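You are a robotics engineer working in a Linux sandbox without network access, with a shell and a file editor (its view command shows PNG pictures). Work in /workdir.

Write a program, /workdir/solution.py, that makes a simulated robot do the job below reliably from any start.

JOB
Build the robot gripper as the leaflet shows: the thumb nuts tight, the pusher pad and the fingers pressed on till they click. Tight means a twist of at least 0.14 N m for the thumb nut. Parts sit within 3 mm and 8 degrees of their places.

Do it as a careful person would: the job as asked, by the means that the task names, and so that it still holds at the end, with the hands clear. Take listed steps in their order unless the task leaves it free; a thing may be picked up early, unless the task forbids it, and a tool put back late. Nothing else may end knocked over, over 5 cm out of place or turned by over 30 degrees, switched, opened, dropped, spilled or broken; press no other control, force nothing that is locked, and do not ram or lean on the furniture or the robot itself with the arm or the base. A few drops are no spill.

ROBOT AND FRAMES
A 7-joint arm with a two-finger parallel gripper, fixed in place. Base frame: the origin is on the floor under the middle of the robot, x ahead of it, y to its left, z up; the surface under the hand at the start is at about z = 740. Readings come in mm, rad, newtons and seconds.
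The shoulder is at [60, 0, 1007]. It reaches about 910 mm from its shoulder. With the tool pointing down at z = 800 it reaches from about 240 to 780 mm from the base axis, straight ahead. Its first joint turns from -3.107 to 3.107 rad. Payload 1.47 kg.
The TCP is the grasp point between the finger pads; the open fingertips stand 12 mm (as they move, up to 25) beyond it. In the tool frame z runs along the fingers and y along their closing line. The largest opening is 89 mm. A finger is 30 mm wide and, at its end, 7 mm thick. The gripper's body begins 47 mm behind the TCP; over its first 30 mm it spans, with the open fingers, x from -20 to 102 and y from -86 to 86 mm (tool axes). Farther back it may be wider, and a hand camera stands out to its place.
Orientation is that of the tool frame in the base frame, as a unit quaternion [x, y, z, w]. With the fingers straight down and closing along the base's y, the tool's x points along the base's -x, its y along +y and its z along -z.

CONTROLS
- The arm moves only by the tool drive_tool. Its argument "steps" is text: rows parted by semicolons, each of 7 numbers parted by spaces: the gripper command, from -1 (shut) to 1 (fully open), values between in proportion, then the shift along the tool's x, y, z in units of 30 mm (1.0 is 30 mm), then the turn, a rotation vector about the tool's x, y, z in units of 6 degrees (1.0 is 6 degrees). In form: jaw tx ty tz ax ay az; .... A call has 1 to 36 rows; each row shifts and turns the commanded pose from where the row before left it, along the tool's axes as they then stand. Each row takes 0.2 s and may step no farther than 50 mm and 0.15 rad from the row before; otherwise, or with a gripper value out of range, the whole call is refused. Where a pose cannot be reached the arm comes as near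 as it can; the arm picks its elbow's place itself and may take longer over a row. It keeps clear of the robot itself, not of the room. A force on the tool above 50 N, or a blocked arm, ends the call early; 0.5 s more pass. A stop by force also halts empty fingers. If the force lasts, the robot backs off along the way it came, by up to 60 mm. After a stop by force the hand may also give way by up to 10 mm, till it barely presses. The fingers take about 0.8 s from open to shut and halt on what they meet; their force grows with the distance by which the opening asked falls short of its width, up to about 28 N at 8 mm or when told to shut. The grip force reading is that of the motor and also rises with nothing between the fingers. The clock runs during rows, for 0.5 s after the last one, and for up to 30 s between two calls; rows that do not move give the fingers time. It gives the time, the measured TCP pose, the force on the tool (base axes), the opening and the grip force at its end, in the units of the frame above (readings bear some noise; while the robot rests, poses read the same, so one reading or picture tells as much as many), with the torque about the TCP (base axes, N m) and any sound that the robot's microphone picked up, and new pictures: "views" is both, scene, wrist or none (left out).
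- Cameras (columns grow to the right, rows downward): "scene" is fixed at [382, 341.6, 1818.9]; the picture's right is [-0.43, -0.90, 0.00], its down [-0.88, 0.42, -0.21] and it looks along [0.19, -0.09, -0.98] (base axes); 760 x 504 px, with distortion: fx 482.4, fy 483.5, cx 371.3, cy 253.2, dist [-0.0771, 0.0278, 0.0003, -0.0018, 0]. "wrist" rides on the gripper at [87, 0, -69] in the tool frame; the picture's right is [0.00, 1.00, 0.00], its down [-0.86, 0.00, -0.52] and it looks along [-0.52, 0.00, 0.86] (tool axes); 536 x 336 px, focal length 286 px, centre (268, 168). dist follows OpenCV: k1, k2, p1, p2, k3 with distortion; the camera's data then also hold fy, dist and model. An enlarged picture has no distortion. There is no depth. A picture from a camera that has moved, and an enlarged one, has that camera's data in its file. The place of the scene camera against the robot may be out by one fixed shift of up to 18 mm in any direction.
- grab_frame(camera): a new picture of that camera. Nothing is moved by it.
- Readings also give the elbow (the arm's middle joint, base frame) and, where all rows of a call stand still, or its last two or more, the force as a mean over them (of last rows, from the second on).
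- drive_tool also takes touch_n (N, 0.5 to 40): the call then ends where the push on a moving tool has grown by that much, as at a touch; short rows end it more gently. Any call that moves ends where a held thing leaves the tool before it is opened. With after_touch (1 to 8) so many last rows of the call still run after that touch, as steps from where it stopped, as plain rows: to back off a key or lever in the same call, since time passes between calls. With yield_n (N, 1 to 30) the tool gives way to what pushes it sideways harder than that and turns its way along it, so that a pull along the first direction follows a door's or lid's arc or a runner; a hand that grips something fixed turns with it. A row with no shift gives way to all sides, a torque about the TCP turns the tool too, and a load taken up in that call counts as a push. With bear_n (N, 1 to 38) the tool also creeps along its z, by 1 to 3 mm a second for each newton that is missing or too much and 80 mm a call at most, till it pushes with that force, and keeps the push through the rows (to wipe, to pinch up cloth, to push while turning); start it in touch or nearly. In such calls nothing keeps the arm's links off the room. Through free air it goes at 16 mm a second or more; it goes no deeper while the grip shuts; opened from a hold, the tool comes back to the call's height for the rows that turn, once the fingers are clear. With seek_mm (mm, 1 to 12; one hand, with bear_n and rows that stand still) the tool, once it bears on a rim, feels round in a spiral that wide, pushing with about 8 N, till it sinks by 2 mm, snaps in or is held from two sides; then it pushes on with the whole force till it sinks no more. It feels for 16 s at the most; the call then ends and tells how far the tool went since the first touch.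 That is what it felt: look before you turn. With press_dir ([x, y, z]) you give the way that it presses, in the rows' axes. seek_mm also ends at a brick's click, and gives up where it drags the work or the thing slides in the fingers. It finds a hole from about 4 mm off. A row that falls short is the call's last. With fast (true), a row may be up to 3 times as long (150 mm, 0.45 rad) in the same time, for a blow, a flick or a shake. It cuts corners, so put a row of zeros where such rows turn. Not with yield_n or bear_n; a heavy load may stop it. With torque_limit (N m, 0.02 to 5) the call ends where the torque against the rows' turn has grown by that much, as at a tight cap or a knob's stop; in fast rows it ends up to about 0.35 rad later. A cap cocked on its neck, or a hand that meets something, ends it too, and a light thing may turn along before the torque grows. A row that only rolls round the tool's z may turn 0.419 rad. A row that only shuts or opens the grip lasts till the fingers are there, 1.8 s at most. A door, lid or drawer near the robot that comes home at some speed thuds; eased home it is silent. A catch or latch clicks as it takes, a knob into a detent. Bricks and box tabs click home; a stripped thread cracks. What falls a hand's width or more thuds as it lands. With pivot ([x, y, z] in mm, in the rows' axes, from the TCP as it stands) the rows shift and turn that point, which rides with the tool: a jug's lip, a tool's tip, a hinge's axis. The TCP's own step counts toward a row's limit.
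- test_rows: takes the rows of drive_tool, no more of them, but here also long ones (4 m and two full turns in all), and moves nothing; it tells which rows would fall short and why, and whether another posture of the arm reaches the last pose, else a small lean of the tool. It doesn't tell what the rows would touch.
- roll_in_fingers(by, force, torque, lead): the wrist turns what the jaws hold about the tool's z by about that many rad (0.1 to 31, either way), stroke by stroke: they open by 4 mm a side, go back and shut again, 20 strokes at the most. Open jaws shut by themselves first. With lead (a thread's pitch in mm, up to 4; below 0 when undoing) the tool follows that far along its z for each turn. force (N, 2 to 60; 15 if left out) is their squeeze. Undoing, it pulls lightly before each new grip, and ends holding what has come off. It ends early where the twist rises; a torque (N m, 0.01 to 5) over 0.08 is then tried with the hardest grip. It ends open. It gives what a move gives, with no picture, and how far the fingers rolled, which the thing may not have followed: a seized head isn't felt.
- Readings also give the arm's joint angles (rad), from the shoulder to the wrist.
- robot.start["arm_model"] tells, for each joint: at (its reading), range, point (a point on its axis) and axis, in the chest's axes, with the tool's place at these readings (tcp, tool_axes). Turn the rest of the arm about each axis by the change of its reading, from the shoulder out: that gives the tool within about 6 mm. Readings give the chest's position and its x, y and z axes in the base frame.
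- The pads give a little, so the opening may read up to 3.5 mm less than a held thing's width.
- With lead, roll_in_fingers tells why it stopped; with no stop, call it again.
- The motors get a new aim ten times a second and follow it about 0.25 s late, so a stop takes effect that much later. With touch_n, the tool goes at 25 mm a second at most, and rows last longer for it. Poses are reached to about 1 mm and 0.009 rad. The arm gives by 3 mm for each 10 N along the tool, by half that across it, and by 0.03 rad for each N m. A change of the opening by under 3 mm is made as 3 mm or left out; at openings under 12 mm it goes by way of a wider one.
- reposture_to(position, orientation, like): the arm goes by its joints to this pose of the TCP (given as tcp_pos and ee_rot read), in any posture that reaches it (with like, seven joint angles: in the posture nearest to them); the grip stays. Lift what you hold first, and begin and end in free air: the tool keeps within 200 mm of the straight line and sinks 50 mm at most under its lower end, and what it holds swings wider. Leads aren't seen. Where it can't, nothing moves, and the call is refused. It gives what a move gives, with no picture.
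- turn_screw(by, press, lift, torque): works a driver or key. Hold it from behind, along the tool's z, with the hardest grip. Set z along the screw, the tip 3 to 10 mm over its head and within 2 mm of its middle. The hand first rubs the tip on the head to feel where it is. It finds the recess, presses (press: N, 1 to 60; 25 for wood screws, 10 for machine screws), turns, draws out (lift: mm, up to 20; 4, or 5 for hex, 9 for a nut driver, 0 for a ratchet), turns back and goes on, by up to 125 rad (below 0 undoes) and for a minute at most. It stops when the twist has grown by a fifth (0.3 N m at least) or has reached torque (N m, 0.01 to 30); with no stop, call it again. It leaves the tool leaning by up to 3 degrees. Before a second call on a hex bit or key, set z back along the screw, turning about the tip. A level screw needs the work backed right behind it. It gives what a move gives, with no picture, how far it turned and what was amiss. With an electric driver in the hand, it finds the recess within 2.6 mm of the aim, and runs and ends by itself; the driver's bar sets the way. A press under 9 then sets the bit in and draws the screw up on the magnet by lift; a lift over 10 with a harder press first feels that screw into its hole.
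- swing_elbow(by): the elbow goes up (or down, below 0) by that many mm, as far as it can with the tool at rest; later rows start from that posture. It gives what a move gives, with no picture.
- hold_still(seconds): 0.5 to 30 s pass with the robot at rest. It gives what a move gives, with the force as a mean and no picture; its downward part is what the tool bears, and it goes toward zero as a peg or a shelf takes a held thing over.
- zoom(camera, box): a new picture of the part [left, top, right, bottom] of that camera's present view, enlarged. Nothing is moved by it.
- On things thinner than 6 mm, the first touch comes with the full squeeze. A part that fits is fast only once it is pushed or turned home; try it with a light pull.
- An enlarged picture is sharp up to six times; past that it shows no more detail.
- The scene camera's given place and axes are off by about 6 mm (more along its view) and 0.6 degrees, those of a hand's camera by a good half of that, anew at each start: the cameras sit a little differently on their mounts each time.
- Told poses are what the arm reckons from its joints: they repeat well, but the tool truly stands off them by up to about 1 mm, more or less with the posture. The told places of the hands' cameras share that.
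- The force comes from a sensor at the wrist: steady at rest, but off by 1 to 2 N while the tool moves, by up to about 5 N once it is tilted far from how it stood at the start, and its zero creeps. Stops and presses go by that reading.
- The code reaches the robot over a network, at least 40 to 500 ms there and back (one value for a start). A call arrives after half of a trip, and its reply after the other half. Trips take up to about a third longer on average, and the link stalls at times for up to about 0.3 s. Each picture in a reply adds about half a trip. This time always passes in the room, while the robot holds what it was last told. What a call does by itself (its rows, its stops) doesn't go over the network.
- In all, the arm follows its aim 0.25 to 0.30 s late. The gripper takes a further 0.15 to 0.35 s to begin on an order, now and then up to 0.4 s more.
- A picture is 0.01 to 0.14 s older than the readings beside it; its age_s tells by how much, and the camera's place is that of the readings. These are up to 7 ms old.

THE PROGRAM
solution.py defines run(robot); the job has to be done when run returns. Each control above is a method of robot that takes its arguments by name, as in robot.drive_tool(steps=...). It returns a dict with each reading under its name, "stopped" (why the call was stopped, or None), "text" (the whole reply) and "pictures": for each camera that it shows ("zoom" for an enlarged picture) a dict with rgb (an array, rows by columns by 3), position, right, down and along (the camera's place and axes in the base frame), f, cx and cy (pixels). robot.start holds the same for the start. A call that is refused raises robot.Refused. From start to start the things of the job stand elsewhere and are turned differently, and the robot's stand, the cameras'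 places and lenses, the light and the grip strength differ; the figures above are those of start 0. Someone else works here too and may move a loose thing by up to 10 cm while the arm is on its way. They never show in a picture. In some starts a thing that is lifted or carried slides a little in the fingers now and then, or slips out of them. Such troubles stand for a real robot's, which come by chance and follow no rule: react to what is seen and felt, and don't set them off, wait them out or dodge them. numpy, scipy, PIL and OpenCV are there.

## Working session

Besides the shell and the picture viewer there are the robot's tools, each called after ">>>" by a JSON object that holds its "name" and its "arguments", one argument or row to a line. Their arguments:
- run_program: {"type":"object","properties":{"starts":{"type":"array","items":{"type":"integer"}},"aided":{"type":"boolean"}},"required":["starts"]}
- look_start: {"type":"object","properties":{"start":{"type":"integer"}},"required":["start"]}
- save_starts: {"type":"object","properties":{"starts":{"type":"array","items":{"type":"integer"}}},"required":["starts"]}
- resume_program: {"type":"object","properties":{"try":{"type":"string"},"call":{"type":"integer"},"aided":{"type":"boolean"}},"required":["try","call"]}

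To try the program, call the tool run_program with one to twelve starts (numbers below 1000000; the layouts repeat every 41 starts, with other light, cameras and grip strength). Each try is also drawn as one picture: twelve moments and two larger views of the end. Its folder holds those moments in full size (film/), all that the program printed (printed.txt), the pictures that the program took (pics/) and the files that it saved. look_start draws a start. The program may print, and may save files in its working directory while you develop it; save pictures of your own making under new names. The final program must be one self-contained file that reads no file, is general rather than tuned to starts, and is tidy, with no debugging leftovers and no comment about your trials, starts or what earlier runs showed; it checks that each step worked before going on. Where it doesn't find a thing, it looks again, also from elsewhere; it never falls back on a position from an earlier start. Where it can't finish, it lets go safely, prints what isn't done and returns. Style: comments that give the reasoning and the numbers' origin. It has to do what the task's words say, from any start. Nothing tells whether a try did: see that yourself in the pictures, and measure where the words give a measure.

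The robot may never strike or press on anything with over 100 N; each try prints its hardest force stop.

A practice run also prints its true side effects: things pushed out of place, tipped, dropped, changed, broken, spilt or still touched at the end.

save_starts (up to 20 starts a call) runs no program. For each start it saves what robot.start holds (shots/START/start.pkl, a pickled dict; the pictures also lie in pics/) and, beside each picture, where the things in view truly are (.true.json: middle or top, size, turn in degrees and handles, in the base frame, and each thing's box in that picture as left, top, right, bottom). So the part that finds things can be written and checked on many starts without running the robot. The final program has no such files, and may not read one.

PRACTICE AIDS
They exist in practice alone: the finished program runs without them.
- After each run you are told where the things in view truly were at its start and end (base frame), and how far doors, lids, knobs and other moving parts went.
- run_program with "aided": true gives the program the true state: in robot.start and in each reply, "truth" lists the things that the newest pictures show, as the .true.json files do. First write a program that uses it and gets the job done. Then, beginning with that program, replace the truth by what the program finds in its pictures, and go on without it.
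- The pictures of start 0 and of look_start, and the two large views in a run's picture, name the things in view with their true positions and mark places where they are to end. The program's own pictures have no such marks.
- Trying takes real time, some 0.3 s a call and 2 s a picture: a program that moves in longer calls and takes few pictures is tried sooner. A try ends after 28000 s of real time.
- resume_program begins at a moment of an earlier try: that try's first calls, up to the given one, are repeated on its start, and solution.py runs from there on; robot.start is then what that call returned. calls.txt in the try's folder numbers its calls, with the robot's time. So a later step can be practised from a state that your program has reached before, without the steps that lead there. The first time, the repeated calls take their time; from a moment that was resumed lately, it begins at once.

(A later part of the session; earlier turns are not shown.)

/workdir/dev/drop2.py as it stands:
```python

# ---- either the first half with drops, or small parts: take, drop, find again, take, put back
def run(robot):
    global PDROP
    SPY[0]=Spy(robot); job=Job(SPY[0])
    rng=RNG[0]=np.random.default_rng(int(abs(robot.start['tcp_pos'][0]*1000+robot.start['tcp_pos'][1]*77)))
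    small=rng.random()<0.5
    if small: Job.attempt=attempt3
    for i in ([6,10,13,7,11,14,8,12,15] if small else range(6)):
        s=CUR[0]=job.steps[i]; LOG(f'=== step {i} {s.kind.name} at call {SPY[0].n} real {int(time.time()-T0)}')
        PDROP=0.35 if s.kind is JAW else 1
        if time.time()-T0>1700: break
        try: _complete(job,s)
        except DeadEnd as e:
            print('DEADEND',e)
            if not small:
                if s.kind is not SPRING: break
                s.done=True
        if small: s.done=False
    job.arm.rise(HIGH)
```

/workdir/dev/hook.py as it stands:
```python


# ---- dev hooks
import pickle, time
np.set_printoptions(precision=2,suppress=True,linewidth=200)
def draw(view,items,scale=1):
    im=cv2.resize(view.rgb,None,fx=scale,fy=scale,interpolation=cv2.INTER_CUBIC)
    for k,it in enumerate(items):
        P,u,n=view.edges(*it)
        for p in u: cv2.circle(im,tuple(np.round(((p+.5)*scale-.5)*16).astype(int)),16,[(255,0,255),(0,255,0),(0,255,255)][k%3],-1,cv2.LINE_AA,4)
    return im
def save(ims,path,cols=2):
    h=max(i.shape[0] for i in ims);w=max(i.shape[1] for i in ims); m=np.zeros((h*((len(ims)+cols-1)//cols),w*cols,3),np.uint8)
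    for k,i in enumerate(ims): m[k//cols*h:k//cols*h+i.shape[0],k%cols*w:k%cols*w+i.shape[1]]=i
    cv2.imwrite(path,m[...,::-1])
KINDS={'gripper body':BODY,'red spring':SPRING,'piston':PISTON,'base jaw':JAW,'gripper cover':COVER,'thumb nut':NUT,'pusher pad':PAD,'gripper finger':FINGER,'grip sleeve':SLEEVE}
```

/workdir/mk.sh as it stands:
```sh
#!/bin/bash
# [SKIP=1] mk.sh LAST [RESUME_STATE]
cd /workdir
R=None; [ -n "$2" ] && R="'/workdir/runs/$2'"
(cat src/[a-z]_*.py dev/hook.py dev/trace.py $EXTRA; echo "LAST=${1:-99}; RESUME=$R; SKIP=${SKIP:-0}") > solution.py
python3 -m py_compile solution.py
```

>>> {"name": "run_program", "arguments": {
  "starts": [92,99,106]
}}

```text
start 92: the program ran to its end; ended at 183 s after 85 calls; force stops 0; side effects: none; picture: runs/053_start92/film.png
truly, at the start (base frame, mm): gripper body middle [551.0, 18.0, 780.0], turned 40.0 degrees; red spring middle [683.0, 228.0, 777.0], turned -93.0 degrees; piston middle [603.0, 232.0, 796.0], turned -93.0 degrees; base jaw middle [506.0, 417.0, 779.0], turned -93.0 degrees; grip sleeve middle [606.0, -244.0, 770.0], turned -122.0 degrees; base jaw middle [502.0, 332.0, 779.0], turned -93.0 degrees; grip sleeve middle [561.0, -317.0, 770.0], turned -122.0 degrees; base jaw middle [498.0, 247.0, 779.0], turned -93.0 degrees; grip sleeve middle [516.0, -389.0, 770.0], turned -122.0 degrees; gripper cover middle [639.0, 370.0, 770.0], turned -93.0 degrees; gripper finger middle [537.0, -202.0, 778.0], turned -122.0 degrees; thumb nut middle [674.0, -286.0, 767.0], turned -122.0 degrees; gripper finger middle [493.0, -274.0, 778.0], turned -122.0 degrees; thumb nut middle [629.0, -359.0, 767.0], turned -122.0 degrees; gripper finger middle [448.0, -347.0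, 778.0], turned -122.0 degrees; thumb nut middle [584.0, -431.0, 767.0], turned -122.0 degrees
truly, at the end (base frame, mm): gripper body middle [551.0, 18.0, 780.0], turned 40.0 degrees; red spring middle [683.0, 228.0, 777.0], turned -93.0 degrees; piston middle [603.0, 232.0, 796.0], turned -93.0 degrees; grip sleeve middle [606.0, -244.0, 770.0], turned -122.0 degrees; base jaw middle [502.0, 332.0, 779.0], turned -93.0 degrees; grip sleeve middle [561.0, -317.0, 770.0], turned -122.0 degrees; base jaw middle [498.0, 247.0, 779.0], turned -93.0 degrees; grip sleeve middle [516.0, -389.0, 770.0], turned -122.0 degrees; gripper cover middle [639.0, 370.0, 770.0], turned -93.0 degrees; gripper finger middle [537.0, -202.0, 778.0], turned -122.0 degrees; thumb nut middle [629.0, -116.0, 747.0], turned 26.0 degrees; gripper finger middle [493.0, -274.0, 778.0], turned -122.0 degrees; thumb nut middle [629.0, -359.0, 767.0], turned -122.0 degrees; gripper finger middle [448.0, -347.0, 778.0], turned -122.0 degrees; thumb nut middle [584.0, -431.0, 767.0], turned -122.0 degrees; pusher pad middle [558.0, 284.0, 768.0], turned -93.0 degrees
#41 Setback: the thumb nut is too close to something.
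#79 GOT thumb nut

start 99: the program ran to its end; ended at 201 s after 98 calls; force stops 0; side effects: none; picture: runs/053_start99/film.png
truly, at the start (base frame, mm): gripper body middle [500.0, 62.0, 780.0], turned -170.0 degrees; red spring middle [653.0, 310.0, 777.0], turned -76.0 degrees; piston middle [576.0, 290.0, 796.0], turned -76.0 degrees; base jaw middle [429.0, 439.0, 779.0], turned -76.0 degrees; grip sleeve middle [518.0, -170.0, 770.0], turned -116.0 degrees; base jaw middle [450.0, 356.0, 779.0], turned -76.0 degrees; grip sleeve middle [481.0, -247.0, 770.0], turned -116.0 degrees; base jaw middle [471.0, 274.0, 779.0], turned -76.0 degrees; grip sleeve middle [444.0, -323.0, 770.0], turned -116.0 degrees; gripper cover middle [570.0, 433.0, 770.0], turned -76.0 degrees; gripper finger middle [446.0, -135.0, 778.0], turned -116.0 degrees; thumb nut middle [590.0, -206.0, 767.0], turned -116.0 degrees; gripper finger middle [409.0, -212.0, 778.0], turned -116.0 degrees; thumb nut middle [553.0, -282.0, 767.0], turned -116.0 degrees; gripper finger middle [372.0, -288.0, 778.0], turned -116.0 degrees; thumb nut middle [516.0, -358.0, 767.0], turned -116.0 degrees
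truly, at the end (base frame, mm): gripper body middle [500.0, 62.0, 780.0], turned -170.0 degrees; red spring middle [653.0, 310.0, 777.0], turned -76.0 degrees; piston middle [576.0, 290.0, 796.0], turned -76.0 degrees; base jaw middle [429.0, 439.0, 779.0], turned -76.0 degrees; grip sleeve middle [518.0, -170.0, 770.0], turned -116.0 degrees; base jaw middle [450.0, 356.0, 779.0], turned -76.0 degrees; grip sleeve middle [481.0, -247.0, 770.0], turned -116.0 degrees; base jaw middle [471.0, 274.0, 779.0], turned -76.0 degrees; grip sleeve middle [444.0, -323.0, 770.0], turned -116.0 degrees; gripper cover middle [570.0, 433.0, 770.0], turned -76.0 degrees; gripper finger middle [446.0, -135.0, 778.0], turned -116.0 degrees; thumb nut middle [602.0, -76.0, 747.0], turned 31.0 degrees; gripper finger middle [409.0, -212.0, 778.0], turned -116.0 degrees; thumb nut middle [553.0, -282.0, 767.0], turned -116.0 degrees; gripper finger middle [372.0, -288.0, 778.0], turned -116.0 degrees; thumb nut middle [516.0, -358.0, 767.0], turned -116.0 degrees
#41 Setback: the thumb nut is too close to something.
#92 GOT thumb nut

start 106: the program ran to its end; ended at 197 s after 85 calls; force stops 0; side effects: none; picture: runs/053_start106/film.png
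truly, at the start (base frame, mm): gripper body middle [511.0, -61.0, 780.0], turned 141.0 degrees; red spring middle [686.0, 135.0, 777.0], turned -82.0 degrees; piston middle [606.0, 124.0, 796.0], turned -82.0 degrees; base jaw middle [477.0, 288.0, 779.0], turned -82.0 degrees; grip sleeve middle [567.0, -301.0, 770.0], turned -107.0 degrees; base jaw middle [489.0, 203.0, 779.0], turned -82.0 degrees; grip sleeve middle [543.0, -382.0, 770.0], turned -107.0 degrees; base jaw middle [501.0, 119.0, 779.0], turned -82.0 degrees; grip sleeve middle [518.0, -463.0, 770.0], turned -107.0 degrees; gripper cover middle [617.0, 266.0, 770.0], turned -82.0 degrees; gripper finger middle [491.0, -277.0, 778.0], turned -107.0 degrees; thumb nut middle [644.0, -324.0, 767.0], turned -107.0 degrees; gripper finger middle [466.0, -359.0, 778.0], turned -107.0 degrees; thumb nut middle [619.0, -405.0, 767.0], turned -107.0 degrees; gripper finger middle [442.0, -440.0, 778.0], turned -107.0 degrees; thumb nut middle [595.0, -487.0, 767.0], turned -107.0 degrees
truly, at the end (base frame, mm): gripper body middle [511.0, -61.0, 780.0], turned 141.0 degrees; red spring middle [686.0, 135.0, 777.0], turned -82.0 degrees; piston middle [606.0, 124.0, 796.0], turned -82.0 degrees; base jaw middle [477.0, 288.0, 779.0], turned -82.0 degrees; base jaw middle [489.0, 203.0, 779.0], turned -82.0 degrees; base jaw middle [501.0, 119.0, 779.0], turned -82.0 degrees; grip sleeve middle [518.0, -463.0, 770.0], turned -107.0 degrees; gripper cover middle [617.0, 266.0, 770.0], turned -82.0 degrees; gripper finger middle [455.0, -194.0, 758.0], turned -26.0 degrees; thumb nut middle [644.0, -324.0, 767.0], turned -107.0 degrees; gripper finger middle [466.0, -359.0, 778.0], turned -107.0 degrees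; thumb nut middle [595.0, -487.0, 767.0], turned -107.0 degrees; pusher pad middle [553.0, 167.0, 768.0], turned -82.0 degrees; gripper fittings board middle [543.0, -382.0, 750.0], turned -107.0 degrees; robot gripper leaflet middle [870.0, -176.0, 873.0], turned -102.0 degrees
#41 Setback: the finger is too close to something.
#79 GOT finger
```

```bash
cd /workdir; for s in 92 106; do grep -A16 "^PULL" runs/053_start$s/trace.txt | cut -c1-170; done; grep -A40 "^ASIDE" runs/053_start99/trace.txt | grep -v "drive" | cut -c1-150;  sed -n '/^ASIDE/,$p' runs/053_start99/trace.txt | grep -v "drive" | tail -22| cut -c1-150
```

```text
PULL thumb nut [ 673.61 -286.96  760.77] 155
  #34 drive 7  t=70 p=[ 673.4 -287.5 1000. ] F=[ 0.1 -0.2  0. ] w=28.8 M=0.01 G=0.1  
  #35 drive 5  t=73 p=[ 621.2 -262.9 1064.6] F=[ 1.3 -0.1  0. ] w=88.8 M=-0.01 G=0.1  
  #37 drive 19  t=79 p=[ 674.  -287.   867.1] F=[0.1 0.4 0.5] w=28.8 M=0.0 G=0.0  
  #38 drive 11 {'touch_n': 5} t=83 p=[ 674.2 -286.7  784.7] F=[-0.2  0.6  1. ] w=28.8 M=0.0 G=0.0 stopped in row 10: TOUCH 
  #39 drive 3  t=85 p=[ 673.2 -287.6  788.8] F=[ 0.2 -0.1  0.3] w=28.8 M=0.0 G=0.0  
  #40 drive 1  t=86 p=[ 673.3 -287.6  788.8] F=[0.1 0.  0.4] w=19.6 M=0.0 G=28.1  
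  #41 drive 4  t=88 p=[ 673.4 -286.9  818.3] F=[0.  0.1 0.3] w=19.6 M=-0.01 G=27.9  
ASIDE [ 628.84 -115.56  760.77] -56 0.9832654
!!! Setback: the thumb nut is too close to something.
  #42 drive 28  t=95 p=[ 628.7 -114.9  823.8] F=[ 0.1 -0.2  0.2] w=19.6 M=0.0 G=28.2  
  #43 drive 35 {'touch_n': 5} t=102 p=[ 629.7 -115.3  768.8] F=[0.1 0.3 0.4] w=19.6 M=0.0 G=28.1 stopped in row 30: TOUCH 
  #44 drive 3  t=103 p=[ 629.6 -115.2  768.8] F=[0.1 0.3 0.1] w=19.6 M=0.01 G=27.8  
  #45 drive 1  t=105 p=[ 629.6 -115.2  768.8] F=[ 0.2  0.5 -0.1] w=29.6 M=0.0 G=0.1  
  #46 drive 5  t=107 p=[ 628.9 -115.   793.5] F=[0.2 0.2 0.3] w=29.6 M=0.0 G=0.0  
  #47 drive 8  t=109 p=[ 628.9 -115.5 1000.4] F=[0.2 0.1 0.2] w=29.6 M=0.0 G=0.1  
  #48 repos   t=112 p=[ 416.9  130.5 1065. ] F=[ 1.2  0.  -0.1] w=29.6 M=0.02 G=0.0  
PULL finger [ 490.56 -277.91  761.15] -107
  #34 drive 7  t=75 p=[ 490.  -277.3  999.9] F=[0.1 0.1 0.1] w=24.9 M=0.0 G=0.0  
  #35 drive 19  t=80 p=[ 441.1 -246.6 1064.6] F=[0.  0.  0.1] w=88.8 M=0.0 G=0.0  
  #37 drive 17  t=85 p=[ 490.6 -278.   867.5] F=[0.2 0.1 0.1] w=24.3 M=0.0 G=0.0  
  #38 drive 11 {'touch_n': 5} t=89 p=[ 490.7 -277.9  785. ] F=[-0.4  0.3  0.8] w=24.3 M=0.0 G=0.1 stopped in row 10: TOUCH 
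  #39 drive 3  t=91 p=[ 490.7 -278.2  789. ] F=[ 0.2  0.  -0.2] w=24.3 M=0.0 G=0.1  
  #40 drive 1  t=92 p=[ 490.7 -278.2  789.2] F=[0.4 0.1 0.2] w=15.9 M=0.0 G=25.0  
  #41 drive 4  t=94 p=[ 490.7 -278.2  819.2] F=[ 0.2  0.  -0.2] w=15.9 M=0.0 G=24.7  
ASIDE [ 454.71 -193.83  761.15] -26 0.91799486
!!! Setback: the finger is too close to something.
  #42 drive 19  t=98 p=[ 454.2 -193.3  823.1] F=[-0.2 -0.3 -0.1] w=15.9 M=0.0 G=24.6  
  #43 drive 35 {'touch_n': 5} t=105 p=[ 454.9 -193.8  769.5] F=[ 0.  -0.2  0.6] w=15.9 M=0.0 G=24.6 stopped in row 30: TOUCH 
  #44 drive 3  t=106 p=[ 454.9 -193.8  769.5] F=[ 0.4 -0.3  0.2] w=15.9 M=0.0 G=24.8  
  #45 drive 1  t=108 p=[ 454.9 -193.8  769.5] F=[ 0.5 -0.1  0. ] w=25.5 M=0.0 G=0.1  
  #46 drive 5  t=109 p=[ 454.6 -193.6  794.3] F=[-0.2 -0.4  0. ] w=25.5 M=0.0 G=0.1  
  #47 drive 8  t=112 p=[ 454.9 -193.  1000.2] F=[0.3 0.  0.3] w=25.5 M=0.0 G=0.1  
  #48 repos   t=114 p=[ 416.6  130.4 1065. ] F=[ 0.  -0.3  0.2] w=25.5 M=0.02 G=0.2  
ASIDE [600.39 -77.01 760.83] -53 0.98525906
!!! Setback: the thumb nut is too close to something.
  #48 repos   t=104 p=[ 416.4  130.  1064.8] F=[-0.3  0.1 -0.1] w=30.0 M=-0.02 G=0.0  
stray thumb nut [600. -77.] U=0.91 1@0 0.72 | 0@21 0.29 | 1@21 0.19
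  v007 fallen thumb nut sup=0.72 at=[601.02 -76.22 740.39] yaw=0.0 d=[ 0. -0.  0. -0.  0.  0.] px/mm=4.2
stray thumb nut [ 590. -204.] U=0.00 
stray thumb nut [ 576. -149.] U=0.00 0@1 0.44 | 0@21 0.44 | 0@21 0.44
  v008 fallen thumb nut sup=0.44 at=[ 585.14 -160.26  740.83] yaw=64.3 d=[-0.  0.  0.  0.  0.  0.] px/mm=4.2
  #77 repos   t=151 p=[ 601.5 -126.3  959.7] F=[-0.4  0.  -0.1] w=88.8 M=0.02 G=0.0  
STAND thumb nut 0 [ 585.14 -160.26  740.83] 64
  v009 fallen thumb nut sup=0.06 at=[ 590.77 -163.33  740.83] yaw=65.5 d=[-0.32 -6.41  0.    0.    0.    1.24] px/mm=6.0
  v010 thumb nut sup=0.09 at=[ 582.52 -155.99  740.83] yaw=64.3 d=[ 2.72  4.21  0.    0.    0.   -0.  ] px/mm=6.0
  #81 repos   t=161 p=[ 601.5 -126.2  959.5] F=[-0.3 -0.3 -0.1] w=28.0 M=0.03 G=0.0  
STAND thumb nut 0 [ 584.87 -159.96  760.83] 64
  v011 fallen thumb nut sup=0.05 at=[ 588.49 -161.16  760.83] yaw=64.3 d=[ 0.49 -3.78  0.    0.    0.    0.07] px/mm=6.0
  v012 fallen thumb nut sup=0.08 at=[ 577.35 -156.23  740.83] yaw=45.8 d=[  0.09   8.4    0.     0.     0.   -18.49] px/mm=5.6
  v013 thumb nut sup=0.12 at=[ 583.44 -161.1   740.83] yaw=64.3 d=[-1.65  0.8   0.    0.    0.    0.  ] px/mm=5.6
  v007 fallen thumb nut sup=0.72 at=[601.02 -76.22 740.39] yaw=0.0 d=[ 0. -0.  0. -0.  0.  0.] px/mm=4.2
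stray thumb nut [ 590. -204.] U=0.00 
stray thumb nut [ 576. -149.] U=0.00 0@1 0.44 | 0@21 0.44 | 0@21 0.44
  v008 fallen thumb nut sup=0.44 at=[ 585.14 -160.26  740.83] yaw=64.3 d=[-0.  0.  0.  0.  0.  0.] px/mm=4.2
  #77 repos   t=151 p=[ 601.5 -126.3  959.7] F=[-0.4  0.  -0.1] w=88.8 M=0.02 G=0.0  
STAND thumb nut 0 [ 585.14 -160.26  740.83] 64
  v009 fallen thumb nut sup=0.06 at=[ 590.77 -163.33  740.83] yaw=65.5 d=[-0.32 -6.41  0.    0.    0.    1.24] px/mm=6.0
  v010 thumb nut sup=0.09 at=[ 582.52 -155.99  740.83] yaw=64.3 d=[ 2.72  4.21  0.    0.    0.   -0.  ] px/mm=6.0
  #81 repos   t=161 p=[ 601.5 -126.2  959.5] F=[-0.3 -0.3 -0.1] w=28.0 M=0.03 G=0.0  
STAND thumb nut 0 [ 584.87 -159.96  760.83] 64
  v011 fallen thumb nut sup=0.05 at=[ 588.49 -161.16  760.83] yaw=64.3 d=[ 0.49 -3.78  0.    0.    0.    0.07] px/mm=6.0
  v012 fallen thumb nut sup=0.08 at=[ 577.35 -156.23  740.83] yaw=45.8 d=[  0.09   8.4    0.     0.     0.   -18.49] px/mm=5.6
  v013 thumb nut sup=0.12 at=[ 583.44 -161.1   740.83] yaw=64.3 d=[-1.65  0.8   0.    0.    0.    0.  ] px/mm=5.6
  #85 repos   t=170 p=[ 611.6 -131.7  959.9] F=[-0.3  0.   0.2] w=28.0 M=0.01 G=0.0  
STAND thumb nut 0 [ 595.4  -165.07  760.83] 64
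  v014 fallen thumb nut sup=0.05 at=[ 600.42 -166.95  760.83] yaw=64.6 d=[ 0.51 -5.33  0.    0.    0.    0.61] px/mm=6.0
  v015 fallen thumb nut sup=0.10 at=[ 601.42 -167.77  740.83] yaw=81.8 d=[ 0.22 -6.59  0.    0.    0.   17.8 ] px/mm=5.6
  v016 thumb nut sup=0.12 at=[ 599.96 -168.92  740.83] yaw=64.0 d=[-1.46 -5.79  0.    0.    0.   -0.  ] px/mm=5.6
  v017 thumb nut sup=0.27 at=[610.   -78.14 760.83] yaw=-0.0 d=[ 8.47 -2.15  0.    0.    0.    0.  ] px/mm=4.5
  v018 thumb nut sup=0.89 at=[601.28 -76.11 740.83] yaw=-0.0 d=[-0.25 -0.12  0.    0.    0.    0.  ] px/mm=4.1
  plan wrist=0 lean=0 clutter=0.00
!!! GOT thumb nut
```

```bash
cd /workdir; sed -i 's/time.time()-T0>1700/time.time()-T0>1900/' dev/drop2.py; EXTRA="dev/drop.py dev/drop2.py" ./mk.sh
```

```text
(no output)
```

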